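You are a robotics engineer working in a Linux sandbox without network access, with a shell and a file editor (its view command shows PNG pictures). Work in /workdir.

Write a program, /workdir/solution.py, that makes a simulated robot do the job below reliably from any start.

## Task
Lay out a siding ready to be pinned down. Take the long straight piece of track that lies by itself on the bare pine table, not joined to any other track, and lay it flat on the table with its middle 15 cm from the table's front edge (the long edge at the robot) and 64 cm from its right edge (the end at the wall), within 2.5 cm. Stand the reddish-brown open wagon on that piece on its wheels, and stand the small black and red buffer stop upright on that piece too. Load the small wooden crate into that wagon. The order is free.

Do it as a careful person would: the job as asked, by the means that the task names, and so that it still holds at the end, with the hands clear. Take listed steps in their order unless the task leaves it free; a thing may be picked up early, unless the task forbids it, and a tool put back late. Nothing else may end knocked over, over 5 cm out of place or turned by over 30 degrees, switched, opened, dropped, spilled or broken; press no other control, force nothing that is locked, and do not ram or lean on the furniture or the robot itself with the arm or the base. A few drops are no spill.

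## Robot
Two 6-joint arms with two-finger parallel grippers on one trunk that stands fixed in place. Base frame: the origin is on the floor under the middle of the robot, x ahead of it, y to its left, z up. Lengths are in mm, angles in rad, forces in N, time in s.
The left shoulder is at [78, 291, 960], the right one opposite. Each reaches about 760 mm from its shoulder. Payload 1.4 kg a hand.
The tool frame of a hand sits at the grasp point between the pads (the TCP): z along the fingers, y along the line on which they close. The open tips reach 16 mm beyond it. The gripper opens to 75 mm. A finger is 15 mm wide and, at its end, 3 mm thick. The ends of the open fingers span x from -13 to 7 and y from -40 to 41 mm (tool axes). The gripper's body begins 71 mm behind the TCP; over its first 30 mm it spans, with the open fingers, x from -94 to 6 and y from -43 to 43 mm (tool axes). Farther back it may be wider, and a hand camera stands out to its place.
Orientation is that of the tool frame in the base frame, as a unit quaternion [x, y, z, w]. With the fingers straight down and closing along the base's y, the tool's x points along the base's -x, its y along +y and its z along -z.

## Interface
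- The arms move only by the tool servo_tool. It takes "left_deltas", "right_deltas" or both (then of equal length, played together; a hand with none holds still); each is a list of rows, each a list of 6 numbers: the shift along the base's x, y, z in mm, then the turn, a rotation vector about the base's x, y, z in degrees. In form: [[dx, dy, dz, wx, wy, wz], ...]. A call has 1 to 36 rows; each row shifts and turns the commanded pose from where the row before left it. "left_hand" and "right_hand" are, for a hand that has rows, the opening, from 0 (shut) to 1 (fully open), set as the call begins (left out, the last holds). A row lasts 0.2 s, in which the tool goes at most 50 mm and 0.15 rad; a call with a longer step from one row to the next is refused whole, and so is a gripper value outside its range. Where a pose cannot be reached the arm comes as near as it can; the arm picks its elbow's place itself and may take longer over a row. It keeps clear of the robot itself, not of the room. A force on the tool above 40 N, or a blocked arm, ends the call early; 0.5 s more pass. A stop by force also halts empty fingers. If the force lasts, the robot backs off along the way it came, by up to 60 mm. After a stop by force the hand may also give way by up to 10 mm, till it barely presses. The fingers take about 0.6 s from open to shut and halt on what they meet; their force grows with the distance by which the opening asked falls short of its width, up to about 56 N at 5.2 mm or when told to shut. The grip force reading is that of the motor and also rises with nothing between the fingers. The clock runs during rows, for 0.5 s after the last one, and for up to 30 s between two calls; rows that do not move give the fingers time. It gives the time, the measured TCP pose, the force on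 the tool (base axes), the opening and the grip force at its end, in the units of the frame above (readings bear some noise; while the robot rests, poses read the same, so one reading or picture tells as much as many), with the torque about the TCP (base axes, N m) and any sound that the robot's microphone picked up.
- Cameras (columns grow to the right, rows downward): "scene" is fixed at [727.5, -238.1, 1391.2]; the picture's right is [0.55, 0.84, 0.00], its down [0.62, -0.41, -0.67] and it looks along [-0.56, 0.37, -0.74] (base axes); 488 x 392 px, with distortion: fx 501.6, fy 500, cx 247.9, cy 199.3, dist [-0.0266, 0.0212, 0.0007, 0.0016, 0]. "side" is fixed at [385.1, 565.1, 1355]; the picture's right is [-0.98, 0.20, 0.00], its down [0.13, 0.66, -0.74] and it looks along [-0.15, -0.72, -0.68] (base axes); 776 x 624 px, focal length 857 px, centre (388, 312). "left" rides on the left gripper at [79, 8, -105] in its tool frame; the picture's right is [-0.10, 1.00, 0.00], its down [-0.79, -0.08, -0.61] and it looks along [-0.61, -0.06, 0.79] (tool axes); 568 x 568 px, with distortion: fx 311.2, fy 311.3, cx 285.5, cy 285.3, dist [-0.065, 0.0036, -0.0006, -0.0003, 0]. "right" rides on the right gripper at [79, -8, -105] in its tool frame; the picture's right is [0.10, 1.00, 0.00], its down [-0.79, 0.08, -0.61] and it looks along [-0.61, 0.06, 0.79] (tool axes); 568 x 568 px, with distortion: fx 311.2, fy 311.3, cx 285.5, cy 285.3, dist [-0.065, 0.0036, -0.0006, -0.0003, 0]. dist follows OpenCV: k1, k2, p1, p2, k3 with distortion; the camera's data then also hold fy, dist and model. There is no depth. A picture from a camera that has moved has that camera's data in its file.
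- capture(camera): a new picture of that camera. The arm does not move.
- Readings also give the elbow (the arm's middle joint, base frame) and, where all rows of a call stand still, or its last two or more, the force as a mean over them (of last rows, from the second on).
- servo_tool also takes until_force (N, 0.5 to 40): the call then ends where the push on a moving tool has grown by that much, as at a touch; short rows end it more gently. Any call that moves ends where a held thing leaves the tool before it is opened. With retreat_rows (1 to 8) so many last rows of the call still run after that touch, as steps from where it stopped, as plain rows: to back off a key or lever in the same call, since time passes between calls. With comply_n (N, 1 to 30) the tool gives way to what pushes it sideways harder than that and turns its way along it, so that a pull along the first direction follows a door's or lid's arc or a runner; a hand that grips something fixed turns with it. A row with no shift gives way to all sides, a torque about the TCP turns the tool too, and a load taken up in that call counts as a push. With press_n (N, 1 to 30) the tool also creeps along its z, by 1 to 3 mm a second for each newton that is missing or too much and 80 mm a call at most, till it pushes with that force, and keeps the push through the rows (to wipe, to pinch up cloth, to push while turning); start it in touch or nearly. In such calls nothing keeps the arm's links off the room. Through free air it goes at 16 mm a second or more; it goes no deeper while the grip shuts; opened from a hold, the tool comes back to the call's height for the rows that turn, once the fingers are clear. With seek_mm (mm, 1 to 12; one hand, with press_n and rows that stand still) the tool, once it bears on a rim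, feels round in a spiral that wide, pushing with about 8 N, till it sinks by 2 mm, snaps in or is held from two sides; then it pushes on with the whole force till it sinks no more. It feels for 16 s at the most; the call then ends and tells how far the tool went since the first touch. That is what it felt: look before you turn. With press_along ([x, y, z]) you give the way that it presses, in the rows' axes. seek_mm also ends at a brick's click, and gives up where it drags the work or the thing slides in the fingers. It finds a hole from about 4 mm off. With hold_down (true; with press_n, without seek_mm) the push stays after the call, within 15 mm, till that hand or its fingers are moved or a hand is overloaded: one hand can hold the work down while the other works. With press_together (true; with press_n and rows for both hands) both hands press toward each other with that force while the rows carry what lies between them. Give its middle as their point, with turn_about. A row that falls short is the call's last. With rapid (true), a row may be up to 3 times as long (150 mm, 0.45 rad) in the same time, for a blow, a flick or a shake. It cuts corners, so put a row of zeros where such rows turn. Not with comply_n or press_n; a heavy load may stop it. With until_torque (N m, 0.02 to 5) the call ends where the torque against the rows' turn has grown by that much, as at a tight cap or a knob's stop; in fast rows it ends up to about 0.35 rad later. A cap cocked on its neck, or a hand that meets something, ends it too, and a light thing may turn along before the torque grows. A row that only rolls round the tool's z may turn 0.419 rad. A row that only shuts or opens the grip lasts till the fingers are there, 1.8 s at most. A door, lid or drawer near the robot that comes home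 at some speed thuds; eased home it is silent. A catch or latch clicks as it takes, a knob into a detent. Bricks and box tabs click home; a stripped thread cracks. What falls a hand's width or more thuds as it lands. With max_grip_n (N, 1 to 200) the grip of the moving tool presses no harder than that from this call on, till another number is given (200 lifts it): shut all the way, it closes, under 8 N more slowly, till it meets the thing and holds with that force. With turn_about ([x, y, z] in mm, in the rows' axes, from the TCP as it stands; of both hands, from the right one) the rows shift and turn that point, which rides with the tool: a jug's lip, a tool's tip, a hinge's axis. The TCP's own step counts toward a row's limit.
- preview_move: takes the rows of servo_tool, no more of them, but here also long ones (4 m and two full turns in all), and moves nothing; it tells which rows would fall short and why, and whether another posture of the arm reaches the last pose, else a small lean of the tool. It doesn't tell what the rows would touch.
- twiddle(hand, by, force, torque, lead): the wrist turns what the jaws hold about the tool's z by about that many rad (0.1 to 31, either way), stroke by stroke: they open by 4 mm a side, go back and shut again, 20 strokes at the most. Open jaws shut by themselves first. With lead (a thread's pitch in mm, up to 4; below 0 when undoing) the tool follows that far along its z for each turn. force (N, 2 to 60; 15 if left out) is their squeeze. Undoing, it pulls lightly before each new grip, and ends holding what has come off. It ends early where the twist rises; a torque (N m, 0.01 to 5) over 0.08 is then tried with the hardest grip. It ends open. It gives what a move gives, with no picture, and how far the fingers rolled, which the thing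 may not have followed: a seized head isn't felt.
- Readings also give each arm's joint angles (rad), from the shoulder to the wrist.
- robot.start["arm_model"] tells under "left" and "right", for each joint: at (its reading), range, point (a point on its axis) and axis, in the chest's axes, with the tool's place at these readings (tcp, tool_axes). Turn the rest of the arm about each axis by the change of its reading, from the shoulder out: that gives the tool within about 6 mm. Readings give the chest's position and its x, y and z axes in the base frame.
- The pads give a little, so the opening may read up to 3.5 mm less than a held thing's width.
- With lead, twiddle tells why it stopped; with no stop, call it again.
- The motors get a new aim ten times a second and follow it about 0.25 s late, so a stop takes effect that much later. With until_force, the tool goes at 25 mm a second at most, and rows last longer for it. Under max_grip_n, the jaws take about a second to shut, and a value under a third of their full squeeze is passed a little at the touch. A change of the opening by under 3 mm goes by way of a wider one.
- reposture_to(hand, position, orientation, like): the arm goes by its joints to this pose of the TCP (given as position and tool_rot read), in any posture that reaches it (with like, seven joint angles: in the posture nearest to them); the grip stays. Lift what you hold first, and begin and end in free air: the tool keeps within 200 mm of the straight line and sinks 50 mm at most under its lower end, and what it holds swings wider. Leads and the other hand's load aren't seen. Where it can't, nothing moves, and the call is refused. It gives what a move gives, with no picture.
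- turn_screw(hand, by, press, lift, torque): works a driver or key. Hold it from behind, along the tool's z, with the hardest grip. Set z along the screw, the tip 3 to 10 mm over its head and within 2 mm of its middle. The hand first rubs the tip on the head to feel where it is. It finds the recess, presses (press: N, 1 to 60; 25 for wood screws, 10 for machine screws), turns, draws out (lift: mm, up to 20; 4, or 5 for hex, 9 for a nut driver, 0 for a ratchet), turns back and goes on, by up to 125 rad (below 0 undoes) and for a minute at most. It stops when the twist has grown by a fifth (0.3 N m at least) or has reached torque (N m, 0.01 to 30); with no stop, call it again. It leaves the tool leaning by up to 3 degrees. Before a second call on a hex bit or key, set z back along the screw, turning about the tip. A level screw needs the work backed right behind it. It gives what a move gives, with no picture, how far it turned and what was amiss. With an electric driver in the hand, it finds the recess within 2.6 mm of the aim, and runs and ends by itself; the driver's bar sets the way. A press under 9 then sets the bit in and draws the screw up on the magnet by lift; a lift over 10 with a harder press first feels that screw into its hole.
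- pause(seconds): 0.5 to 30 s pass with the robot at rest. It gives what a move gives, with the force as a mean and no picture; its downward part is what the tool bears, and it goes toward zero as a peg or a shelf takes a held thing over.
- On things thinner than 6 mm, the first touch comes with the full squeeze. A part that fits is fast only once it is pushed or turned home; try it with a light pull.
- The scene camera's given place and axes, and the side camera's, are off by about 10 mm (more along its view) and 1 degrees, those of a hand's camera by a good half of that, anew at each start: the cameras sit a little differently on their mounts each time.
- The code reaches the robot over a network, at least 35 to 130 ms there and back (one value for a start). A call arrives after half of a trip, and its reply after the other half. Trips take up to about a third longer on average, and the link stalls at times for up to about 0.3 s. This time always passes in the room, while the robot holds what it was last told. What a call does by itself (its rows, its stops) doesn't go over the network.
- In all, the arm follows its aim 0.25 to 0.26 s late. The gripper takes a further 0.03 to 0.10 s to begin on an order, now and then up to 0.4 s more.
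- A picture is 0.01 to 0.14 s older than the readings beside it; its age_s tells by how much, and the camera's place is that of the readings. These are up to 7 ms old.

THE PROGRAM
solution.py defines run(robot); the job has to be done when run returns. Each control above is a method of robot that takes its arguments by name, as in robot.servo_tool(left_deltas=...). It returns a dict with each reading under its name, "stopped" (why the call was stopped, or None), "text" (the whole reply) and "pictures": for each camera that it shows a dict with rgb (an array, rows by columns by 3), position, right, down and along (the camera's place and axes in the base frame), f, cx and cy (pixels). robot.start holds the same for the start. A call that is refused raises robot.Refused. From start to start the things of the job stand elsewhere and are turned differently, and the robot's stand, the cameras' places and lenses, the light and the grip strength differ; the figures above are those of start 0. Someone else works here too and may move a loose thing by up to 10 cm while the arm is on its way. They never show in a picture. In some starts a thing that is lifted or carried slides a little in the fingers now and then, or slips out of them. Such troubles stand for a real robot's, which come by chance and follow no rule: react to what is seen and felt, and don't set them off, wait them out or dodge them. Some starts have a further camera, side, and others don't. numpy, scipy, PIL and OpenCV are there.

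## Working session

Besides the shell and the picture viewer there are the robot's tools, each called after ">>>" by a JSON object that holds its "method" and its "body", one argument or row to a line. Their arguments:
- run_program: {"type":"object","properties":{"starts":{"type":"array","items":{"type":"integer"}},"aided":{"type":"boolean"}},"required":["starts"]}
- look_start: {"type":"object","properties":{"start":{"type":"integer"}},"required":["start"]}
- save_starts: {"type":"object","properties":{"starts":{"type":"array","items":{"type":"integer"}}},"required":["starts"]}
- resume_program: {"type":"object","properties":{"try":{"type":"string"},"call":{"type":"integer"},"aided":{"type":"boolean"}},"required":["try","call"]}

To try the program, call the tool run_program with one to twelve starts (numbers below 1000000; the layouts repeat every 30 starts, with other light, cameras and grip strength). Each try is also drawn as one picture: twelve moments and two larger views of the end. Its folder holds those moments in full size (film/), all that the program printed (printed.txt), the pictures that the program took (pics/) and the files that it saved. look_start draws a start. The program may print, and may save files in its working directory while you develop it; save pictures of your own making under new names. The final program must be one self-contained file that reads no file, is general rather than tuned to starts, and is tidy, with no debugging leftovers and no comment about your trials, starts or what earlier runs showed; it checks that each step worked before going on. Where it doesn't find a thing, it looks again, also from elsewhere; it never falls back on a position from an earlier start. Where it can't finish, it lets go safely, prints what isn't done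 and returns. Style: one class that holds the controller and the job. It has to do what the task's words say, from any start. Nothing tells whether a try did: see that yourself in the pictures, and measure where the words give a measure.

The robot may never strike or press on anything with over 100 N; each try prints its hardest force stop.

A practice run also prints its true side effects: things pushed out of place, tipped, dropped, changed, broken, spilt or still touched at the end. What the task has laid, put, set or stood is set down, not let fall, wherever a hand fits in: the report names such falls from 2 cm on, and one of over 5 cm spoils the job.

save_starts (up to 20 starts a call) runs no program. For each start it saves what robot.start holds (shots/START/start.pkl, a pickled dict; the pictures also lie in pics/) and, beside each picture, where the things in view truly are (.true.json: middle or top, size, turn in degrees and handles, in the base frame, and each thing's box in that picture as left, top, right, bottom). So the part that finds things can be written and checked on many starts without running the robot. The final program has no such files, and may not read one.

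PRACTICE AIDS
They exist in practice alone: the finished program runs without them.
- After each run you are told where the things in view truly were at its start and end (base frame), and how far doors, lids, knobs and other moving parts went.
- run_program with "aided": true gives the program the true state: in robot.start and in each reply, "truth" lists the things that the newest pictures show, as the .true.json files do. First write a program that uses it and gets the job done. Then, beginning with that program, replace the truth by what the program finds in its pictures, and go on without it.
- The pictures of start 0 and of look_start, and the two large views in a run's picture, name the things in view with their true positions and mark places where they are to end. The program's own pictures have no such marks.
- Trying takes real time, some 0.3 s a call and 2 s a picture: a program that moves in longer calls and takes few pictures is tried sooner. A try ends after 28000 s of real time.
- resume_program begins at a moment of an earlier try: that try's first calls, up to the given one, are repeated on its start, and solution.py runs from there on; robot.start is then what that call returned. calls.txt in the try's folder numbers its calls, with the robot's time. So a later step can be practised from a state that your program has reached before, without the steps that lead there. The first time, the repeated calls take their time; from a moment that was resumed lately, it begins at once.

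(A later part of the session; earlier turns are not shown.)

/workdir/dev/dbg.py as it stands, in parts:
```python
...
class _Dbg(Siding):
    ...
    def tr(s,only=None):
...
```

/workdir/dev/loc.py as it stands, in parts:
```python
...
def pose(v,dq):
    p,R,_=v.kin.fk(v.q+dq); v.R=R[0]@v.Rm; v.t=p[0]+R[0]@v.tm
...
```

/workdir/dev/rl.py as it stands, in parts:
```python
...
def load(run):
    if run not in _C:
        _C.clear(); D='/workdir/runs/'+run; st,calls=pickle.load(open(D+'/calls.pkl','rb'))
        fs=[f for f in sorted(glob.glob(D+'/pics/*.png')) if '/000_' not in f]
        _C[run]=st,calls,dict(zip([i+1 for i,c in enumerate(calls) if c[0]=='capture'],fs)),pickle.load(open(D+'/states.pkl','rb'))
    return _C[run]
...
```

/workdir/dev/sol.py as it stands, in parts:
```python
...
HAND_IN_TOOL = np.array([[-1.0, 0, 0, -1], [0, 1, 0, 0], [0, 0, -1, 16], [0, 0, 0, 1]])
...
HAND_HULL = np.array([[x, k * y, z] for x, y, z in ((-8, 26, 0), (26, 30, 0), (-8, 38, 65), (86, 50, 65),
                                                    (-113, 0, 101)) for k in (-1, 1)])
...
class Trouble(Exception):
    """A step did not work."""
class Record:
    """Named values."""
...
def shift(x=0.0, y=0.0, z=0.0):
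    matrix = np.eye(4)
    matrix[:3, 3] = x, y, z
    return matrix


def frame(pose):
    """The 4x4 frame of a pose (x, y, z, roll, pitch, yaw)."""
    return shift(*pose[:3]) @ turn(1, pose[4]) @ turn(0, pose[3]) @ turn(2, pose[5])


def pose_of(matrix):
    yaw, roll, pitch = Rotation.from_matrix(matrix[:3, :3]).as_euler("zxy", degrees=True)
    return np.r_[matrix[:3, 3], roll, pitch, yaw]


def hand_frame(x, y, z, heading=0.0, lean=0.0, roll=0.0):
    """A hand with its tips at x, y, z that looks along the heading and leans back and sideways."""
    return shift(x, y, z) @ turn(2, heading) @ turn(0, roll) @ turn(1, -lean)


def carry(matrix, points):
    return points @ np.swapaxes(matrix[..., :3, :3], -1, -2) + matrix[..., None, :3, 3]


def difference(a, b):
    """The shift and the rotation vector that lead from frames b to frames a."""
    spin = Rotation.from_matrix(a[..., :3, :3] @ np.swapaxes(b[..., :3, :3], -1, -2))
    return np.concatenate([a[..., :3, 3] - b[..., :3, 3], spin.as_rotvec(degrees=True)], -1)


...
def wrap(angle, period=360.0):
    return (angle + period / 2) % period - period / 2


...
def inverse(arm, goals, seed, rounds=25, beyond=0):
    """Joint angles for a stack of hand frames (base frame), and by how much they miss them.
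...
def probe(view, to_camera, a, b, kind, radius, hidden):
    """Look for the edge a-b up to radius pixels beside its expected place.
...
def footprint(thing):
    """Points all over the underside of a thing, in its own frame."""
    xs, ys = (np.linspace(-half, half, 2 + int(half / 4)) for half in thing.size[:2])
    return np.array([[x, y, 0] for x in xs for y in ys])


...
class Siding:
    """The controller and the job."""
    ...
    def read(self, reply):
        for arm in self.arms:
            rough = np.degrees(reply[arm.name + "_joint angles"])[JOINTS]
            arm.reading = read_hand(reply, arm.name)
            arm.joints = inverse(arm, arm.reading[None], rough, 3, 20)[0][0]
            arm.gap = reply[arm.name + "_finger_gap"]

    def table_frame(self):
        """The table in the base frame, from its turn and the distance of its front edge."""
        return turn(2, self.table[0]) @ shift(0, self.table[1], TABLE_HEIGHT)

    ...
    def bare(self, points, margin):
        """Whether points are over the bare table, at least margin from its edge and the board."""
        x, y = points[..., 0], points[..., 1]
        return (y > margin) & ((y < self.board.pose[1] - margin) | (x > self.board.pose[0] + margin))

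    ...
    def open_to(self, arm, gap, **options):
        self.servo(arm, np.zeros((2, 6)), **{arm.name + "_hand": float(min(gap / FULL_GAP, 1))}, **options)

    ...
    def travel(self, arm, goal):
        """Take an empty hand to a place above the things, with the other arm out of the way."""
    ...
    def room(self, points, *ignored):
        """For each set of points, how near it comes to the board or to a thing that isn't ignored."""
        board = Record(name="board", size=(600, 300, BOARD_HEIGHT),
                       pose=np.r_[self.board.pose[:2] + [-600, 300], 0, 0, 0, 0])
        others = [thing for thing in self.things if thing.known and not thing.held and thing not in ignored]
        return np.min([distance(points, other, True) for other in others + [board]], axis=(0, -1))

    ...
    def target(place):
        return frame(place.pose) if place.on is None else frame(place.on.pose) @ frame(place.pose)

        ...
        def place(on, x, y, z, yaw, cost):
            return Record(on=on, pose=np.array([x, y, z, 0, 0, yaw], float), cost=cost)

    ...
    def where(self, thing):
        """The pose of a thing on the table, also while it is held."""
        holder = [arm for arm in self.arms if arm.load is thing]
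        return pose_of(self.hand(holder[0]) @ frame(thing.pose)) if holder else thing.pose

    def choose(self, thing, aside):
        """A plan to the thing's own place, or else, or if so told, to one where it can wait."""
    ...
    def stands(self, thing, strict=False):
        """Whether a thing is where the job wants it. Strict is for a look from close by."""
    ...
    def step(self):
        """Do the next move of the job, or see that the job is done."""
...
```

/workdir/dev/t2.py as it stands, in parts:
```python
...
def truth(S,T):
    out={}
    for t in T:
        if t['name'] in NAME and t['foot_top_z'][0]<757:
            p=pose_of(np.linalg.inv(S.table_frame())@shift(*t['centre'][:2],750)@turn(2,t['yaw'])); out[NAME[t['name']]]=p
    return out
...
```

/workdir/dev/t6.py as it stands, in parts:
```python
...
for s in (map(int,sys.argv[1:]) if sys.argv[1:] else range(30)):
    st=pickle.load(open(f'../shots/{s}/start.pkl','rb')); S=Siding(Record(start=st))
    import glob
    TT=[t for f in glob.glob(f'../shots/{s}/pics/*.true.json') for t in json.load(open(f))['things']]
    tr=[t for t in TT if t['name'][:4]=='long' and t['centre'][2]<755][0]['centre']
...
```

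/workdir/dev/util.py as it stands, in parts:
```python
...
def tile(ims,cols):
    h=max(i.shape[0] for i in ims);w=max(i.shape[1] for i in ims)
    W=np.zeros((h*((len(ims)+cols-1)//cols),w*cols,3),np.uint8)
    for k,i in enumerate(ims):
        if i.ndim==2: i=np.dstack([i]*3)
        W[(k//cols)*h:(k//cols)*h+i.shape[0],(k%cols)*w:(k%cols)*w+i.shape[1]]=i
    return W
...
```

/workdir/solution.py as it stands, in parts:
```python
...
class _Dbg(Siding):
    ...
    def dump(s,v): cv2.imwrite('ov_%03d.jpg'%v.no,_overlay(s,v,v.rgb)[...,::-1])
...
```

View /workdir/m.png

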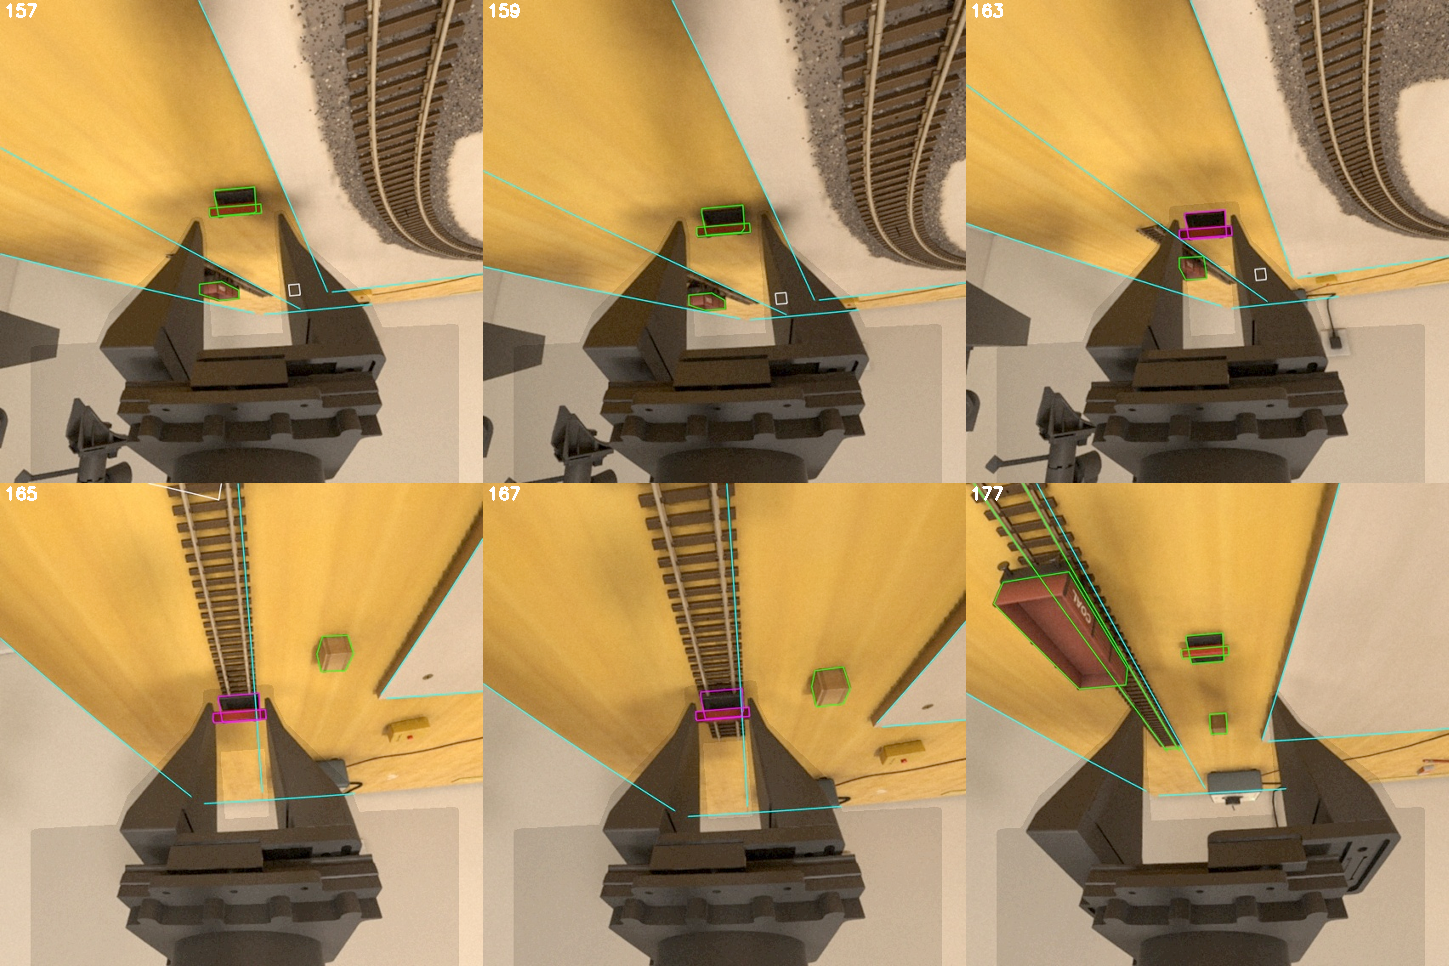

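```bash
cd /workdir/dev; cat > e13.py <<'EOF'
import re,glob,sys,numpy as np
R=[]
for f in sorted(glob.glob('../runs/0*/log.txt')):
    if f[8:11]<sys.argv[1]: continue
    L=open(f).read().split('\n'); g=None
    for i,l in enumerate(L):
        m=re.search(r'grasp (.*?) (left|right) cost (\S+) hold (.*) gap \S+ to (\S+)',l)
        if m: g=m
        if 'release at' in l and g and g[5]!='None':
            rel=[float(x) for x in re.search(r'release at (.*) F',l)[1].split()]
            j=i-1
            while 'look' not in L[j]: j-=1
            at=re.search(r' at\((.*?)\)',L[j]); tr=re.search(r' (?:tr)\((.*?)\)' if g[5]=='track' else r' wa\((.*?)\)',L[j])
            if not at or not tr: continue
            at=[float(x) for x in at[1].split()]; tr=[float(x) for x in tr[1].split()]
            ty=tr[1]+(rel[0]-tr[0])*np.sin(np.radians((tr[2]+90)%180-90))
            R.append((g[1],g[2],f[8:19],float(g[3]),at[1]-ty,rel[1]-ty,rel[2]))
for n in ('wagon','buffer stop','crate'):
  for a in ('left','right'):
    X=np.array([r[3:] for r in R if r[0]==n and r[1]==a])
    if len(X): print(n,a,len(X),'before rms %.2f'%np.sqrt((X[:,1]**2).mean()),'after rms %.2f'%np.sqrt((X[:,2]**2).mean()),'descent rms %.2f mean %.2f'%(np.sqrt(((X[:,2]-X[:,1])**2).mean()),(X[:,2]-X[:,1]).mean()),'max %.1f'%np.abs(X[:,2]).max(),'z %.1f+-%.1f'%(X[:,3].mean(),X[:,3].std()))
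EOF
python3 e13.py 016
```

```text
wagon left 32 before rms 0.51 after rms 0.50 descent rms 0.74 mean 0.11 max 1.8 z 7.2+-0.6
buffer stop left 25 before rms 1.05 after rms 0.74 descent rms 0.79 mean 0.04 max 2.9 z 5.6+-1.1
buffer stop right 3 before rms 0.11 after rms 0.74 descent rms 0.72 mean 0.57 max 1.1 z 6.8+-2.1
crate left 27 before rms 0.66 after rms 0.47 descent rms 0.77 mean -0.01 max 1.0 z 30.8+-2.8
crate right 9 before rms 0.50 after rms 2.52 descent rms 2.52 mean 1.98 max 4.6 z 30.6+-2.5
```

View /workdir/runs/023_start34/film.png

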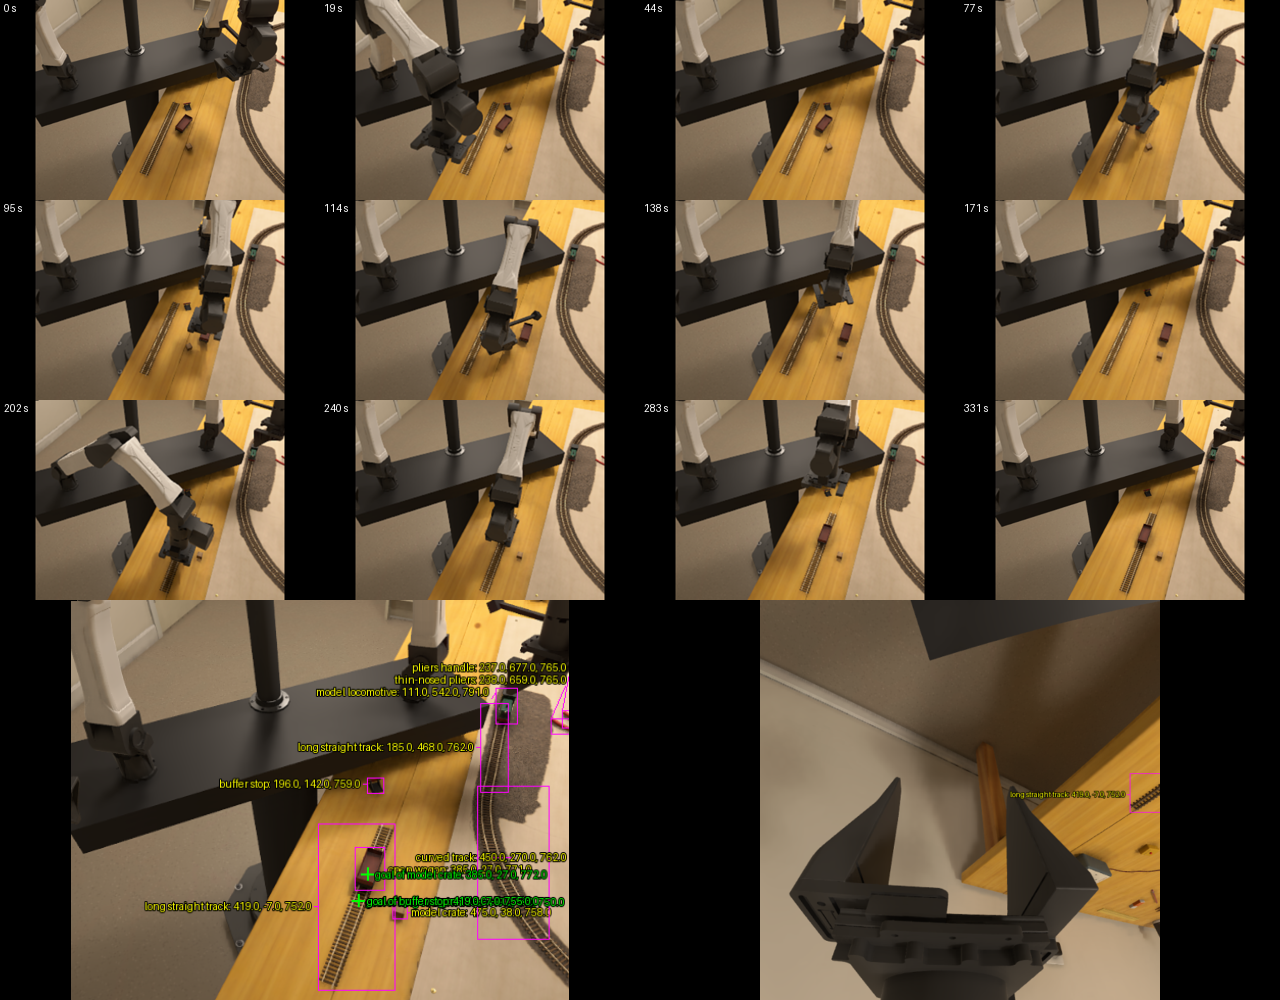

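```bash
cd /workdir; ls runs | tr '\n' ' '; ls dev; ls runs/023_start34 runs/023_start34/film; grep -l preview dev/*.py
```

```text
003_start0 004_start1 004_start12 004_start17 004_start2 004_start24 004_start26 004_start27 004_start5 005_start0 006_start0 007_start0 008_start0 009_start0 010_start0 010_start1 010_start2 010_start3 010_start4 010_start5 010_start6 010_start7 010_start8 010_start9 011_start3 012_start0 012_start3 012_start4 013_start4 014_start1 014_start2 014_start4 014_start5 014_start8 015_start0 015_start11 015_start14 015_start2 015_start5 015_start8 016_start0 016_start10 016_start11 016_start12 016_start3 016_start6 016_start7 016_start9 017_start0 017_start13 017_start14 017_start15 017_start16 017_start17 017_start18 017_start19 017_start20 017_start21 018_start15 018_start20 018_start22 018_start23 018_start24 018_start25 018_start26 018_start27 018_start28 018_start29 019_start20 020_start20 020_start23 020_start50 020_start80 021_start20 022_start20 022_start38 022_start50 022_start54 022_start58 022_start80 023_start31 023_start32 023_start33 023_start34 023_start35 023_start36 023_start53 023_start58 NOTES.md
__pycache__
base.py
cls.py
core0.py
crop.py
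dbg.py
e1.py
e10.py
e11.py
e12.py
e13.py
e2.py
e2c.py
e3.py
e4.py
e5.py
e6.py
e7.py
e8.py
e9.py
ed.py
fing.py
fr.py
g.py
g2.py
g3.py
kin.py
lc.py
loc.pkl
loc.py
loc2.py
mk.sh
mont.py
p.py
rl.py
rp.py
scan.py
sol.py
sol_v18.py
sol_v19.py
sol_v20.py
t1.py
t10.py
t11.py
t12.py
t13.py
t2.py
t3.py
t4.py
t5.py
t6.py
t7.py
t8.py
t9.py
trk.py
tv.py
util.py
views.pkl
zoom.py
zoom2.py
runs/023_start34:
calls.pkl
calls.txt
film
film.png
log.txt
ov_003.jpg
ov_005.jpg
ov_008.jpg
ov_010.jpg
ov_012.jpg
ov_014.jpg
ov_016.jpg
ov_018.jpg
ov_021.jpg
ov_023.jpg
ov_025.jpg
ov_029.jpg
ov_031.jpg
ov_035.jpg
ov_037.jpg
ov_039.jpg
ov_044.jpg
ov_046.jpg
ov_049.jpg
ov_051.jpg
ov_055.jpg
ov_057.jpg
ov_060.jpg
ov_065.jpg
ov_067.jpg
ov_071.jpg
ov_074.jpg
ov_077.jpg
ov_080.jpg
ov_083.jpg
ov_088.jpg
ov_094.jpg
ov_096.jpg
ov_098.jpg
ov_104.jpg
ov_107.jpg
ov_111.jpg
ov_113.jpg
ov_117.jpg
ov_119.jpg
ov_124.jpg
ov_128.jpg
ov_133.jpg
ov_135.jpg
ov_141.jpg
ov_144.jpg
ov_149.jpg
ov_151.jpg
ov_154.jpg
ov_159.jpg
ov_161.jpg
ov_164.jpg
ov_167.jpg
pics
printed.txt
solution.py
states.pkl

runs/023_start34/film:
00_0s.png
01_19s.png
02_44s.png
03_77s.png
04_95s.png
05_114s.png
06_138s.png
07_171s.png
08_202s.png
09_240s.png
10_283s.png
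11_331s.png
dev/e4.py
dev/e6.py
dev/scan.py
```

```bash
cd /workdir/dev; cat > e14.py <<'EOF'
import pickle,glob,numpy as np
N={'open wagon':'wagon','buffer stop':'stop','model crate':'crate','long straight track':'track'}
for f in sorted(glob.glob('../runs/0*/calls.pkl')):
    if f[8:11]<'012': continue
    st,calls=pickle.load(open(f,'rb')); last={}; out=[]; lastno={}; shut=[]
    for i,rep in enumerate([st]+[c[2] for c in calls]):
        if i and 'max_grip_n' in calls[i-1][1]: shut.append(i)
        for t in rep.get('truth') or []:
            n=N.get(t['name'])
            if not n or (n=='track' and t['centre'][2]>758 and t['centre'][1]>330): continue
            c=np.array(t['centre'])
            if n in last and np.linalg.norm(c-last[n][0])>12 and abs(c[2]-last[n][0][2])<7:
                hands=[np.array(r[2][s+'_position']) for r in calls[max(lastno[n]-1,0):i] if r[0]=='servo_tool' for s in('left','right') if r[2][s+'_finger_gap']<36]
                if not hands: out.append('%s@%d %s->%s d%.0f dir%.0f yaw%.0f'%(n,i,last[n][0].astype(int),c.astype(int),np.linalg.norm(c-last[n][0]),np.degrees(np.arctan2(*(c-last[n][0])[1::-1])),t['yaw']-last[n][1]))
            last[n]=c,t['yaw']; lastno[n]=i
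    print(f[8:-10],*out)
EOF
python3 e14.py; cat e6.py | head -60; python3 - <<'EOF'
import pickle,numpy as np
st=pickle.load(open('../shots/0/start.pkl','rb'))
m=st['arm_model']['left']
np.set_printoptions(suppress=True,precision=2)
print(np.degrees(m['range'])); print(np.array(m['point'])); print(np.array(m['axis'])); print(m['tcp'], np.degrees(m['at']))
EOF
```

```text
012_start0
012_start3 stop@12 [331  45 759]->[362  50 759] d31 dir9 yaw3 stop@13 [362  50 759]->[381  53 759] d19 dir9 yaw5 stop@14 [381  53 759]->[400  57 759] d19 dir12 yaw7
012_start4
014_start1
014_start2
014_start4
014_start5
014_start8
015_start0
015_start11
015_start14
015_start2
015_start5
015_start8
016_start0
016_start10 crate@183 [525 -44 758]->[551 -77 758] d42 dir-52 yaw4 crate@184 [551 -77 758]->[562 -90 758] d17 dir-50 yaw1
016_start11 crate@46 [442 -74 758]->[428 -25 758] d51 dir106 yaw-9
016_start12
016_start3
016_start6
016_start7
016_start9 track@55 [375 -78 752]->[342   3 752] d87 dir112 yaw0
017_start0
017_start13 track@67 [339 -42 752]->[370 -80 752] d49 dir-51 yaw0 track@68 [370 -80 752]->[382 -95 752] d19 dir-51 yaw0 track@69 [382 -95 752]->[ 392 -107  752] d16 dir-50 yaw0
017_start14
017_start15 track@52 [375 -78 752]->[453 -88 752] d79 dir-7 yaw0
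017_start16
017_start17 stop@46 [296  81 759]->[336  25 759] d69 dir-54 yaw-19
017_start18
017_start19
017_start20
017_start21
018_start15
018_start20
018_start22
018_start23 crate@49 [ 534 -100  758]->[504 -75 758] d39 dir140 yaw-1 crate@50 [504 -75 758]->[495 -67 758] d12 dir138 yaw0
018_start24
018_start25 crate@24 [396  -8 758]->[444  41 758] d69 dir46 yaw-10
018_start26
018_start27 crate@161 [496  14 758]->[544 -10 758] d54 dir-27 yaw-1
018_start28 crate@44 [468 -37 758]->[504 -82 758] d58 dir-51 yaw-14 crate@46 [505 -83 758]->[ 519 -102  758] d24 dir-54 yaw1
018_start29
020_start20
020_start23 crate@52 [ 534 -100  758]->[ 592 -166  758] d88 dir-49 yaw-4
020_start50
020_start80
022_start20
022_start38
022_start50
022_start54
022_start58
022_start80 stop@139 [217 131 759]->[256 167 759] d53 dir43 yaw0
023_start31 stop@24 [391 115 759]->[321 147 759] d77 dir155 yaw0
023_start32 crate@163 [541  40 758]->[497  97 758] d72 dir128 yaw3 crate@164 [497  97 758]->[486 111 758] d18 dir128 yaw0
023_start33
023_start34 stop@66 [264 105 759]->[196 142 759] d77 dir151 yaw5
023_start35 stop@132 [235 192 759]->[144 220 759] d95 dir163 yaw8
023_start36
023_start53
023_start58

def run(robot):
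    S=Siding(robot); out=[]
    S.table[:]=-45,140
    for arm,other in ((S.left,S.right),(S.right,S.left)):
        S.travel(arm,np.linalg.inv(S.table_frame())@hand_frame(330,121,880,-76 if arm is S.left else 104,0))
        for heading,lean,roll,z in ((-76,0,0,759),(-76,-20,0,761),(-76,20,0,761),(-76,0,10,759),(-76,0,-10,759),(-76,0,0,804),(-90,0,0,759),(0,0,0,759),(0,-20,0,759),(180,0,0,759),(180,-20,0,759),(180,20,0,759)) if arm is S.left else ((104,0,0,759),(104,24,0,761),(104,39,0,763),(104,24,10,761),(104,24,-10,761),(104,24,0,806),(90,0,0,759),(90,24,0,759)):
            T=np.linalg.inv(HAND_IN_TOOL)
            g=hand_frame(340,121,z,heading,lean)@turn(0,roll)
            rows=[difference(g@T,arm.reading@T).tolist()]+[[-5,0,0,0,0,0]]*34
            r=robot.preview_move(**{arm.name+'_deltas':rows})
            out.append('%s h%d l%d r%d z%d: %s'%(arm.name[0],heading,lean,roll,z,r['text'][:900]))
    open('log.txt','w').write('\n'.join(out))
[[-148.  173.]
 [ -88.  118.]
 [   0.    0.]
 [   2.  175.]
 [ -88.   88.]
 [   2.  178.]
 [-118.  118.]]
[[ 60.  300.  -40.9]
 [ 77.9 291.2   0. ]
 [ 77.9 291.2   0. ]
 [106.3 277.3 262.1]
 [332.6 166.3 273.4]
 [368.5 148.7 199.7]
 [333.3 166.2 164.1]]
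[[ 0.    0.   -1.  ]
 [ 0.44  0.9   0.  ]
 [ 0.    0.    0.  ]
 [ 0.44  0.9   0.  ]
 [ 0.44  0.9   0.  ]
 [ 0.9  -0.44  0.01]
 [-0.01 -0.    1.  ]]
[290.4, 166.4, 32.8] [26.12  6.87  0.   94.31 78.42 90.26 26.04]
```

```bash
cd /workdir/dev; cat t2.py | head -30; cat > t14.py <<'EOF'
# planner under random moves of the thing that is being approached
from t2 import *
import json,glob,copy
rng=np.random.default_rng(int(sys.argv[1])); N=int(sys.argv[2]); tot={}; bad={}
for s in (map(int,sys.argv[3:]) if sys.argv[3:] else range(30)):
    st=pickle.load(open(f'../shots/{s}/start.pkl','rb')); S=Siding(Record(start=st))
    TT=[t for f in glob.glob(f'../shots/{s}/pics/*.true.json') for t in json.load(open(f))['things']]
    tr=[t for t in TT if t['name'][:4]=='long' and t['centre'][2]<755][0]['centre']
    S.table[:]=-45,(tr[0]+tr[1])*.70711-70; T=truth(S,TT)
    for n in T: getattr(S,n).pose[:]=T[n]; getattr(S,n).known=True
    S.goal=np.array([T['track'][0]+30,150]); S.board.pose[:3]=S.goal[0]+156,273,10
    S.look_over=lambda w:None; log=[]
    def plain(thing,aside=False):
        p=S.choose(thing,aside)
        if p is None: raise Trouble(thing.name)
        thing.pose[:]=pose_of(S.target(p.place)); thing.placed=S.stands(thing)
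        S.left.parked=p.arm is not S.left; S.right.parked=not S.left.parked
    def finish(only=None):
        for k in range(14):
            S.step()
            if S.done or (only and only.placed): return True
    def transfer(thing,aside=False):
        save=[(t.pose.copy(),t.placed) for t in S.things],S.left.parked,S.right.parked
        for k in range(N):
            for _ in range(50):
                a=rng.uniform(0,2*np.pi); thing.pose[:]=save[0][S.things.index(thing)][0]+[*(rng.uniform(50,100)*np.array([np.cos(a),np.sin(a)])),0,0,0,rng.uniform(-15,15)*(thing is not S.track)]
                P=carry(frame(thing.pose),footprint(thing))
                if S.bare(P,10).all() and S.room(P,thing)>10: break
            else: continue
            tot[thing.name]=tot.get(thing.name,0)+1; b=carry(S.table_frame(),thing.pose[None,:3])[0]; yaw=thing.pose[5]; t0=thing.pose.copy()
            p=S.choose(thing,aside)
            if p is None or (not aside and p.place.on is None and thing is not S.track):
                S.transfer=plain
                try: ok=finish(thing); why='loop'
                except Trouble as e: ok=False; why=str(e)
                if not ok: bad[thing.name]=bad.get(thing.name,0)+1; print(s,thing.name,'base %.0f %.0f yaw %.0f'%(b[0],b[1],wrap(yaw-45)),'table',t0[:2].round(),'stuck on',why,flush=True)
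                S.transfer=transfer; S.done=False
            for t,(p,pl) in zip(S.things,save[0]): t.pose[:]=p; t.placed=pl
            S.left.parked,S.right.parked=save[1:]
        for t,(p,pl) in zip(S.things,save[0]): t.pose[:]=p; t.placed=pl
        plain(thing,aside)
    S.transfer=transfer
    finish()
print(tot,bad)
EOF
(OMP_NUM_THREADS=1 python3 t14.py 1 4 $(seq 0 14) > o1.txt 2>&1 & OMP_NUM_THREADS=1 python3 t14.py 2 4 $(seq 15 29) > o2.txt 2>&1; wait); cat o1.txt o2.txt
```

```text
from tv import *
NAME={'long straight track':'track','open wagon':'wagon','buffer stop':'stop','model crate':'crate'}
def truth(S,T):
    out={}
    for t in T:
        if t['name'] in NAME and t['foot_top_z'][0]<757:
            p=pose_of(np.linalg.inv(S.table_frame())@shift(*t['centre'][:2],750)@turn(2,t['yaw'])); out[NAME[t['name']]]=p
    return out
if __name__=='__main__':
  ims=[];keep=[]
  for run in (sys.argv[1:] or RUNS):
    S,st,C,views,rg=boot(run)
    for h,tag,read,rep in C:
        S.read(read); S.robot.capture=lambda camera:rep; t=time.time()
        v=S.look(getattr(S,h)); T=truth(S,rep['truth']); o=''
        for n in NAME.values():
            b=getattr(S,n)
            if b in v.seen and n in T: d=b.pose-T[n]; o+=f' {n[:2]} {d[0]:5.1f}{d[1]:5.1f}{wrap(d[5],b.period):5.1f}'
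            else: o+=f' {n[:2]} '+('   -  ' if b.known else '   ?  ').ljust(15)
        print(h[0],tag[:5].ljust(5),o,''.join(b.name[0]+str(c)+' ' for b,c in v.support),'%.1fs'%(time.time()-t))
        ims.append(overlay(S,v,rep['pictures'][h]['rgb'])[:430])
  save('../m.png',cv2.resize(tile(ims[:12],4),None,fx=.85,fy=.85,interpolation=cv2.INTER_AREA))
4 buffer stop base 184 81 yaw -9 table [73. 47.] stuck on buffer stop
5 buffer stop base 167 144 yaw -154 table [16. 80.] stuck on buffer stop
6 buffer stop base 170 170 yaw -67 table [ 0. 51.] stuck on buffer stop
10 buffer stop base 192 168 yaw 96 table [ 17. 115.] stuck on buffer stop
10 buffer stop base 196 179 yaw 94 table [ 12. 125.] stuck on buffer stop
{'wagon': 97, 'crate': 96, 'track': 60, 'buffer stop': 96} {'buffer stop': 5}
15 buffer stop base 205 245 yaw 24 table [-28. 178.] stuck on buffer stop
16 buffer stop base 181 233 yaw -30 table [-37. 153.] stuck on buffer stop
20 buffer stop base 195 63 yaw 92 table [93. 43.] stuck on buffer stop
25 buffer stop base 203 174 yaw 100 table [ 20. 127.] stuck on buffer stop
{'wagon': 110, 'track': 60, 'buffer stop': 84, 'crate': 96} {'buffer stop': 4}
```

```bash
cd /workdir/dev; cat > e15.py <<'EOF'

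def run(robot):
    S=Siding(robot); out=[]
    S.table[:]=-45,140
    T=np.linalg.inv(HAND_IN_TOOL)
    for arm in (S.left,S.right):
        S.travel(arm,np.linalg.inv(S.table_frame())@hand_frame(330,150,880,0 if arm is S.left else 104,0))
        S.open_to(arm,48)
        L=((0,0,0),(0,-15,0),(0,-25,0),(0,-32,0),(0,-40,0),(30,-25,0),(-30,-25,0),(-45,-20,9),(-45,-20,-9),(-60,-20,-15),(-60,-20,15),(-90,0,-15),(-90,0,15),(-90,0,-30),(-90,0,30),(-90,0,45),(-90,0,-45),(-120,24,0),(-135,24,0)) if arm is S.left else ((180,0,0),(180,24,0),(180,39,0),(180,46,0),(150,39,0),(120,39,0),(150,39,12),(150,39,-12),(0,-30,0))
        for heading,lean,roll in L:
            g=hand_frame(290,150,757,heading,lean,roll)
            rows=[difference(g@T,arm.reading@T).tolist()]+[[-5,0,0,0,0,0]]*34
            r=robot.preview_move(**{arm.name+'_deltas':rows})
            lim=182-min([p[0] for p in carry(g,HAND_HULL) if p[2]<872])+290
            out.append('%s h%d l%d r%d model %.0f: %s'%(arm.name[0],heading,lean,roll,lim,r['text'][:600].replace('\n',' ')))
    open('log.txt','w').write('\n'.join(out))
EOF
cat sol.py e15.py > ../solution.py
```

```text
(no output)
```

>>> {"method": "run_program", "body": {
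  "starts": [34],
  "aided": true
}}

```text
start 34: the program ran to its end; ended at 21 s after 34 calls; force stops 0; side effects: none; picture: runs/024_start34/film.png
truly, at the start (base frame, mm): long straight track middle [339.0, -42.0, 752.0], turned -45.0 degrees; open wagon middle [339.0, 48.0, 766.0], turned -59.0 degrees; buffer stop middle [264.0, 105.0, 759.0], turned -11.0 degrees; model crate middle [431.0, 19.0, 758.0], turned -89.0 degrees; brown wagon bed top [339.0, 48.0, 767.0], turned -59.0 degrees; curved track middle [450.0, 270.0, 762.0], turned -22.0 degrees; long straight track middle [185.0, 468.0, 762.0], turned -45.0 degrees; pin hammer middle [677.0, 402.0, 768.0], turned -21.0 degrees
truly, at the end (base frame, mm): long straight track middle [339.0, -42.0, 752.0], turned -45.0 degrees; open wagon middle [339.0, 48.0, 766.0], turned -59.0 degrees; buffer stop middle [264.0, 105.0, 759.0], turned -11.0 degrees; model crate middle [431.0, 19.0, 758.0], turned -89.0 degrees; brown wagon bed top [339.0, 48.0, 767.0], turned -59.0 degrees; long straight track middle [185.0, 468.0, 762.0], turned -45.0 degrees; curved track middle [450.0, 270.0, 762.0], turned -22.0 degrees; model locomotive middle [111.0, 542.0, 791.0], turned -45.0 degrees; thin-nosed pliers middle [238.0, 659.0, 765.0], turned 17.0 degrees; pliers handle middle [237.0, 677.0, 765.0], turned to 11.0 degrees (shut 11.0, open 0.0); pin hammer middle [677.0, 402.0, 768.0], turned -21.0 degrees; curved track middle [-14.0, 736.0, 762.0], turned -67.0 degrees; track tester middle [718.0, -39.0, 758.0], turned -31.0 degrees
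truly, parts that move: pliers handle turns from 11 (shut) to 0 (open) degrees: 11 at the start, 11 to 11 on the way, 11 at the end
```

```bash
cd /workdir/dev; cat ../runs/024_start34/log.txt | cut -c1-520
```

```text
l h0 l0 r0 model 295: left hand would fall short: row 26, 27, 28, 29, 30, 31, 32, 33, 34, 35 (row 26: the arm would meet the robot's body; short by 8.0 mm and 0.0 rad; no clear posture reaches the last pose from here)
l h0 l-15 r0 model 190: left hand would fall short: row 28, 29, 30, 31, 32, 33, 34, 35 (row 28: the arm would meet the robot's body; short by 7.0 mm and 0.0 rad; no clear posture reaches the last pose from here)
l h0 l-25 r0 model 189: left hand would fall short: row 29, 30, 31, 32, 33, 34, 35 (row 29: the arm would meet the robot's body; short by 5.0 mm and 0.0 rad; no clear posture reaches the last pose from here)
l h0 l-32 r0 model 189: left hand would fall short: row 30, 31, 32, 33, 34, 35 (row 30: the arm would meet the robot's body; short by 4.0 mm and 0.0 rad; no clear posture reaches the last pose from here)
l h0 l-40 r0 model 188: left hand would fall short: row 32, 33, 34, 35 (row 32: the arm would meet the robot's body; short by 7.0 mm and 0.0 rad; no clear posture reaches the last pose from here; it does with the tool turned by [0.0, 0.524, 0.0] rad about the base axes)
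l h30 l-25 r0 model 201: left hand would fall short: row 25, 26, 27, 28, 29, 30, 31, 32, 33, 34, 35 (row 25: the arm would meet the robot's body; short by 4.0 mm and 0.0 rad; no clear posture reaches the last pose from here)
l h-30 l-25 r0 model 201: left hand would fall short: row 25, 26, 27, 28, 29, 30, 31, 32, 33, 34, 35 (row 25: the arm would meet the robot's body; short by 4.0 mm and 0.0 rad; no clear posture reaches the last pose from here)
l h-45 l-20 r9 model 206: left hand would fall short: row 21, 22, 23, 24, 25, 26, 27, 28, 29, 30, 31, 32, 33, 34, 35 (row 21: the arm would meet the robot's body; short by 5.0 mm and 0.0 rad; no clear posture reaches the last pose from here)
l h-45 l-20 r-9 model 205: left hand would fall short: row 24, 25, 26, 27, 28, 29, 30, 31, 32, 33, 34, 35 (row 24: the arm would meet the robot's body; short by 7.0 mm and 0.0 rad; no clear posture reaches the last pose from here)
l h-60 l-20 r-15 model 207: left hand would fall short: row 23, 24, 25, 26, 27, 28, 29, 30, 31, 32, 33, 34, 35 (row 23: the arm would meet the robot's body; short by 4.0 mm and 0.0 rad; no clear posture reaches the last pose from here)
l h-60 l-20 r15 model 221: left hand would fall short: row 17, 18, 19, 20, 21, 22, 23, 24, 25, 26, 27, 28, 29, 30, 31, 32, 33, 34, 35 (row 17: the arm would meet the robot's body; short by 3.0 mm and 0.0 rad; no clear posture reaches the last pose from here)
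l h-90 l0 r-15 model 213: left hand would fall short: row 21, 22, 23, 24, 25, 26, 27, 28, 29, 30, 31, 32, 33, 34, 35 (row 21: the arm would meet the robot's body; short by 5.0 mm and 0.0 rad; no clear posture reaches the last pose from here)
l h-90 l0 r15 model 247: left hand would fall short: row 13, 14, 15, 16, 17, 18, 19, 20, 21, 22, 23, 24, 25, 26, 27, 28, 29, 30, 31, 32, 33, 34, 35 (row 13: the arm would meet the robot's body; short by 5.0 mm and 0.0 rad; no clear posture reaches the last pose from here)
l h-90 l0 r-30 model 208: left hand would fall short: row 24, 25, 26, 27, 28, 29, 30, 31, 32, 33, 34, 35 (row 24: the arm would meet the robot's body; short by 4.0 mm and 0.0 rad; no clear posture reaches the last pose from here)
l h-90 l0 r30 model 258: left hand would fall short: row 9, 10, 11, 12, 13, 14, 15, 16, 17, 18, 19, 20, 21, 22, 23, 24, 25, 26, 27, 28, 29, 30, 31, 32, 33, 34, 35 (row 9: the arm would meet the robot's body; short by 6.0 mm and 0.0 rad; no clear posture reaches the last pose from here)
l h-90 l0 r45 model 263: left hand would fall short: row 1, 2, 3, 4, 5, 6, 7, 8, 9, 10, 11, 12, 13, 14, 15, 16, 17, 18, 19, 20, 21, 22, 23, 24, 25, 26, 27, 28, 29, 30, 31, 32, 33, 34, 35 (row 1: the arm would meet the robot's body; short by 7.0 mm and 0.087 rad; no clear posture reaches the last pose from here)
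l h-90 l0 r-45 model 203: left hand would fall short: row 26, 27, 28, 29, 30, 31, 32, 33, 34, 35 (row 26: the arm would meet the robot's body; short by 5.0 mm and 0.0 rad; no clear posture reaches the last pose from here)
l h-120 l24 r0 model 251: left hand would fall short: row 13, 14, 15, 16, 17, 18, 19, 20, 21, 22, 23, 24, 25, 26, 27, 28, 29, 30, 31, 32, 33, 34, 35 (row 13: the arm would meet the robot's body; short by 5.0 mm and 0.0 rad; no clear posture reaches the last pose from here)
l h-135 l24 r0 model 254: left hand would fall short: row 12, 13, 14, 15, 16, 17, 18, 19, 20, 21, 22, 23, 24, 25, 26, 27, 28, 29, 30, 31, 32, 33, 34, 35 (row 12: the arm would meet the robot's body; short by 4.0 mm and 0.0 rad; no clear posture reaches the last pose from here)
r h180 l0 r0 model 268: right hand would fall short: row 8, 9, 10, 11, 12, 13, 14, 15, 16, 17, 18, 19, 20, 21, 22, 23, 24, 25, 26, 27, 28, 29, 30, 31, 32, 33, 34, 35 (row 8: the arm would meet the robot's body; short by 5.0 mm and 0.0 rad; no clear posture reaches the last pose from here)
r h180 l24 r0 model 234: right hand would fall short: row 1, 2, 3, 4, 5, 6, 7, 8, 15, 16, 17, 18, 19, 20, 21, 22, 23, 24, 25, 26, 27, 28, 29, 30, 31, 32, 33, 34, 35 (row 1: joint 4, 6 at its end (1 is at the shoulder); short by 9.0 mm and 0.105 rad; no clear posture reaches the last pose from here)
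r h180 l39 r0 model 208: right hand would fall short: row 1, 2, 3, 4, 5, 6, 7, 8, 9, 10, 11, 12, 13, 14, 15, 16, 17, 18, 19, 20, 21, 22, 23, 24, 25, 26, 27, 28, 29, 30, 31, 32, 33, 34, 35 (row 1: joint 4 at its end (1 is at the shoulder); short by 46.0 mm and 0.524 rad; no clear posture reaches the last pose from here)
r h180 l46 r0 model 200: right hand would fall short: row 1, 2, 3, 4, 5, 6, 7, 8, 9, 10, 11, 12, 13, 14, 15, 16, 17, 18, 19, 20, 21, 22, 23, 24, 25, 26, 27, 28, 29, 30, 31, 32, 33, 34, 35 (row 1: joint 4 at its end (1 is at the shoulder); short by 53.0 mm and 0.611 rad; no clear posture reaches the last pose from here)
r h150 l39 r0 model 229: right hand would fall short: row 18, 19, 20, 21, 22, 23, 24, 25, 26, 27, 28, 29, 30, 31, 32, 33, 34, 35 (row 18: the arm would meet the robot's body; short by 5.0 mm and 0.0 rad; no clear posture reaches the last pose from here)
r h120 l39 r0 model 238: right hand would fall short: row 16, 17, 18, 19, 20, 21, 22, 23, 24, 25, 26, 27, 28, 29, 30, 31, 32, 33, 34, 35 (row 16: the arm would meet the robot's body; short by 4.0 mm and 0.0 rad; no clear posture reaches the last pose from here)
r h150 l39 r12 model 218: right hand would fall short: row 1, 2, 3, 4, 5, 6, 7, 8, 9, 21, 22, 23, 24, 25, 26, 27, 28, 29, 30, 31, 32, 33, 34, 35 (row 1: joint 4 at its end (1 is at the shoulder); short by 37.0 mm and 0.279 rad; no clear posture reaches the last pose from here)
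r h150 l39 r-12 model 240: right hand would fall short: row 15, 16, 17, 18, 19, 20, 21, 22, 23, 24, 25, 26, 27, 28, 29, 30, 31, 32, 33, 34, 35 (row 15: the arm would meet the robot's body; short by 5.0 mm and 0.0 rad; no clear posture reaches the last pose from here)
r h0 l-30 r0 model 189: right hand would fall short: row 1, 2, 3, 4, 5, 6, 7, 8, 9, 10, 11, 12, 13, 14, 15, 16, 17, 18, 19, 20, 21, 22, 23, 24, 25, 26, 30, 31, 32, 33, 34, 35 (row 1: joint 4 at its end (1 is at the shoulder); short by 125.0 mm and 1.885 rad; no clear posture reaches the last pose from here)
```

```bash
cd /workdir/dev; cat > e15.py <<'EOF'

def run(robot):
    import re,pickle
    S=Siding(robot); out=[]; rng=np.random.default_rng(0)
    S.table[:]=-45,140
    T=np.linalg.inv(HAND_IN_TOOL)
    for arm,gap,n in ((S.left,48,260),(S.left,75,120),(S.right,48,70)):
        S.travel(arm,np.linalg.inv(S.table_frame())@hand_frame(330,150,880,-20 if arm is S.left else 104,0))
        S.open_to(arm,gap)
        k=0
        while k<n:
            heading=rng.uniform(-135,75) if arm is S.left else rng.uniform(60,180); lean=rng.choice([0,rng.uniform(-35,0),rng.uniform(-35,40)]); roll=rng.choice([0,0,rng.uniform(-15,15)]); z=rng.choice([752,760,760,770,790,810])
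            g=hand_frame(305,120,z,heading,lean,roll)
            if inverse(arm,np.array([g,shift(-100)@g]),arm.home*[1,1,1,1,1,0],30,5)[1].max()>0.5: continue
            k+=1
            rows=[difference(g@T,arm.reading@T).tolist()]+[[-5,0,0,0,0,0]]*35
            r=robot.preview_move(**{arm.name+'_deltas':rows})
            out.append((arm.name,gap,heading,lean,roll,z,r['text']))
    pickle.dump(out,open('probe.pkl','wb'))
EOF
cat sol.py e15.py > ../solution.py
```

```text
(no output)
```

>>> {"method": "run_program", "body": {
  "starts": [34],
  "aided": true
}}

```text
start 34: the program ran to its end; ended at 83 s after 458 calls; force stops 0; side effects: none; picture: runs/025_start34/film.png
truly, at the start (base frame, mm): long straight track middle [339.0, -42.0, 752.0], turned -45.0 degrees; open wagon middle [339.0, 48.0, 766.0], turned -59.0 degrees; buffer stop middle [264.0, 105.0, 759.0], turned -11.0 degrees; model crate middle [431.0, 19.0, 758.0], turned -89.0 degrees; brown wagon bed top [339.0, 48.0, 767.0], turned -59.0 degrees; curved track middle [450.0, 270.0, 762.0], turned -22.0 degrees; long straight track middle [185.0, 468.0, 762.0], turned -45.0 degrees; pin hammer middle [677.0, 402.0, 768.0], turned -21.0 degrees
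truly, at the end (base frame, mm): long straight track middle [339.0, -42.0, 752.0], turned -45.0 degrees; open wagon middle [339.0, 48.0, 766.0], turned -59.0 degrees; buffer stop middle [264.0, 105.0, 759.0], turned -11.0 degrees; model crate middle [431.0, 19.0, 758.0], turned -89.0 degrees; brown wagon bed top [339.0, 48.0, 767.0], turned -59.0 degrees; long straight track middle [185.0, 468.0, 762.0], turned -45.0 degrees; curved track middle [450.0, 270.0, 762.0], turned -22.0 degrees; model locomotive middle [111.0, 542.0, 791.0], turned -45.0 degrees; thin-nosed pliers middle [238.0, 659.0, 765.0], turned 17.0 degrees; pliers handle middle [237.0, 677.0, 765.0], turned to 11.0 degrees (shut 11.0, open 0.0); pin hammer middle [677.0, 402.0, 768.0], turned -21.0 degrees; track tester middle [718.0, -39.0, 758.0], turned -31.0 degrees
truly, parts that move: pliers handle turns from 11 (shut) to 0 (open) degrees: 11 at the start, 11 to 11 on the way, 11 at the end
```

```bash
cd /workdir/dev; cat > e16.py <<'EOF'
import pickle,re
from sol import *
np.set_printoptions(suppress=True,precision=1,linewidth=200)
D=[]
for name,gap,h,l,r,z,t in pickle.load(open('../runs/025_start34/probe.pkl','rb')):
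    m=re.search(r'\(row (\d+): ([^;]*); short by (\S+) mm',t)
    if not m: print('free',name,h,l,r,z,t[:80]); continue
    if 'body' not in m[2] or m[1]=='1': continue
    D.append((name=='left',gap,h,l,r,z,305-5*(int(m[1])-1)+float(m[3])))
D=np.array(D); print(len(D)); G=np.array([hand_frame(0,0,d[5],*d[2:5]) for d in D])
P=carry(G,HAND_HULL); old=182-np.where(P[...,2]<872,P[...,0],1e3).min(1)
for g in (48,75): print('old',g,np.percentile((old-D[:,6])[D[:,1]==g],[0,5,25,50,75,95,100]))
if __name__=='__main__':
  import matplotlib; matplotlib.use('Agg'); import matplotlib.pyplot as plt
  f,a=plt.subplots(2,2,figsize=(16,11))
  for ax,s in zip(a.ravel(),[(D[:,3]==0)&(D[:,4]==0)&(D[:,1]==48),(D[:,3]==0)&(D[:,4]==0)&(D[:,1]==75),(D[:,3]<0)&(D[:,4]==0)&(D[:,1]==48),(D[:,3]>0)&(D[:,4]==0)&(D[:,1]==48)]):
    c=ax.scatter(D[s,2],D[s,6],c=D[s,5],cmap='jet'); ax.grid(); plt.colorbar(c)
    for d in D[s]: ax.text(d[2],d[6],'%.0f'%d[3],size=7)
  plt.savefig('../m.png',dpi=80)
EOF
python3 e16.py
```

```text
441
old 48 [-11.4   4.7   9.7  14.4  22.3 107.5 123.4]
old 75 [ -7.4  -5.5   1.1   7.6  25.5 101.6 120.8]Traceback (most recent call last):
  File "/workdir/dev/e16.py", line 14, in <module>
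    import matplotlib; matplotlib.use('Agg'); import matplotlib.pyplot as plt
    ^^^^^^^^^^^^^^^^^
ModuleNotFoundError: No module named 'matplotlib'
```

```bash
cd /workdir/dev; sed -i '/^if __name__/,$d' e16.py; cat > e17.py <<'EOF'
from e16 import *
from scipy.optimize import least_squares
# polyline chains, mirrored in y; y grows with the gap by a share
def pts(v,gap):
    V=v[3:].reshape(-1,4); out=[]
    for a,b in SEG:
        for s in np.linspace(0,1,7): out.append(V[a]+s*(V[b]-V[a]))
    O=np.array(out); P=O[None,:,:3]+np.zeros((len(gap),1,1)); P[...,1]+=O[None,:,3]*(gap[:,None]-48)/2
    return np.concatenate([P,P*[1,-1,1]],1)
def lim(v,R=8):
    P=np.einsum('nab,nkb->nka',G[:,:3,:3],pts(v,D[:,1]))+G[:,None,:3,3]
    dz=np.maximum(np.maximum(P[...,2]-v[2],v[1]-P[...,2]),0)
    f=v[0]-P[...,0]-dz**2/(2*R)
    return f.max(1)
SEG=[(0,1),(2,3),(1,3),(1,4),(3,5),(6,7)]
v0=np.array([170,800,860, -6,27,0,1, -6,49,65,1, 6,27,0,1, 80,45,70,.5, -6,43,130,0, 94,43,130,0, -20,10,130,0, -110,15,125,0.])
sp=np.r_[10,20,10,np.tile([10,10,10,.3],8)]; sp[3:6]=2
best=None; rng=np.random.default_rng(0)
for k in range(8):
    r=least_squares(lambda v:np.r_[lim(v)-D[:,6],(v-v0)/sp],v0+rng.normal(size=len(v0))*sp*(k>0),loss='soft_l1',f_scale=2,x_scale=sp,max_nfev=40)
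    e=lim(r.x)-D[:,6]; print(k,round(r.cost),np.percentile(e,[0,1,5,25,50,75,95,99,100]),r.x[:3],flush=True)
    if best is None or r.cost<best.cost: best=r
print(best.x[:3]); print(best.x[3:].reshape(-1,4)); e=lim(best.x)-D[:,6]
for i in np.argsort(-abs(e))[:12]: print(D[i],e[i].round(1))
EOF
time python3 e17.py
```

```text
441
old 48 [-11.4   4.7   9.7  14.4  22.3 107.5 123.4]
old 75 [ -7.4  -5.5   1.1   7.6  25.5 101.6 120.8]
0 368 [-27.6  -4.5  -1.9  -0.6  -0.    0.7   1.8   3.9   7.2] [167.3 800.1 852.9]
1 409 [-26.4  -4.3  -2.3  -0.7  -0.    0.8   2.2   2.9   7.3] [167.6 796.3 856.7]
2 912 [-94.  -14.9  -2.2  -0.7  -0.    0.8   1.9   3.1   5. ] [167.  796.8 859.1]
3 1261 [-97.4 -12.5  -3.4  -1.   -0.    1.1   3.    6.6  12.9] [168.7 803.8 852.5]
4 354 [-27.   -4.7  -1.7  -0.6  -0.1   0.7   1.6   3.    7.5] [168.1 799.5 853.2]
5 340 [-26.5  -4.8  -1.5  -0.6  -0.    0.7   1.6   2.9   7.4] [167.8 798.7 855.5]
6 488 [-25.   -6.2  -2.1  -0.7  -0.    0.8   2.    3.7   7.7] [168.6 789.7 861.4]
7 848 [-95.  -15.4  -1.5  -0.5  -0.    0.6   1.5   2.6   4.6] [168.1 799.5 857. ]
[167.8 798.7 855.5]
[[ -7.   23.5  -1.5   0.3]
 [ -5.4  47.7  71.    0.9]
 [ -4.7  35.1  27.7   0.8]
 [ 88.4  48.7  69.3   0.5]
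 [ -5.3  43.2 119.2   0.2]
 [ 88.6  46.9  91.4   0.8]
 [-29.6  14.1 135.   -0.1]
 [-94.7   0.3 147.3  -0. ]]
[  1.   48.  -42.3   9.2  12.1 752.  264. ] -26.5
[  1.   48.   14.7  16.2   2.3 760.  291. ] -20.5
[  1.   48.    9.   16.6  -3.3 752.  304. ] -10.5
[  1.   48.   14.7  13.5   0.  770.  203. ] 7.4
[  0.   48.  149.3 -28.2 -11.2 760.  299. ] -5.8
[  1.   48.    5.3  34.4  10.8 810.  305. ] -5.8
[   1.    48.  -121.3   -6.4   -5.2  810.   230. ] 4.7
[   1.    48.  -124.1  -28.8    0.   760.   270. ] 4.6
[  1.   75.  -23.4 -30.1   7.  790.  185. ] -3.5
[  0.   48.  147.   32.6   0.  760.  222. ] -3.4
[  1.   75.  -67.5  38.8   3.1 810.  240. ] 3.0
[  0.   48.  142.9 -33.8  -2.3 770.  292. ] 2.9
real	0m48.452s
user	1m9.912s
sys	0m2.719s
```

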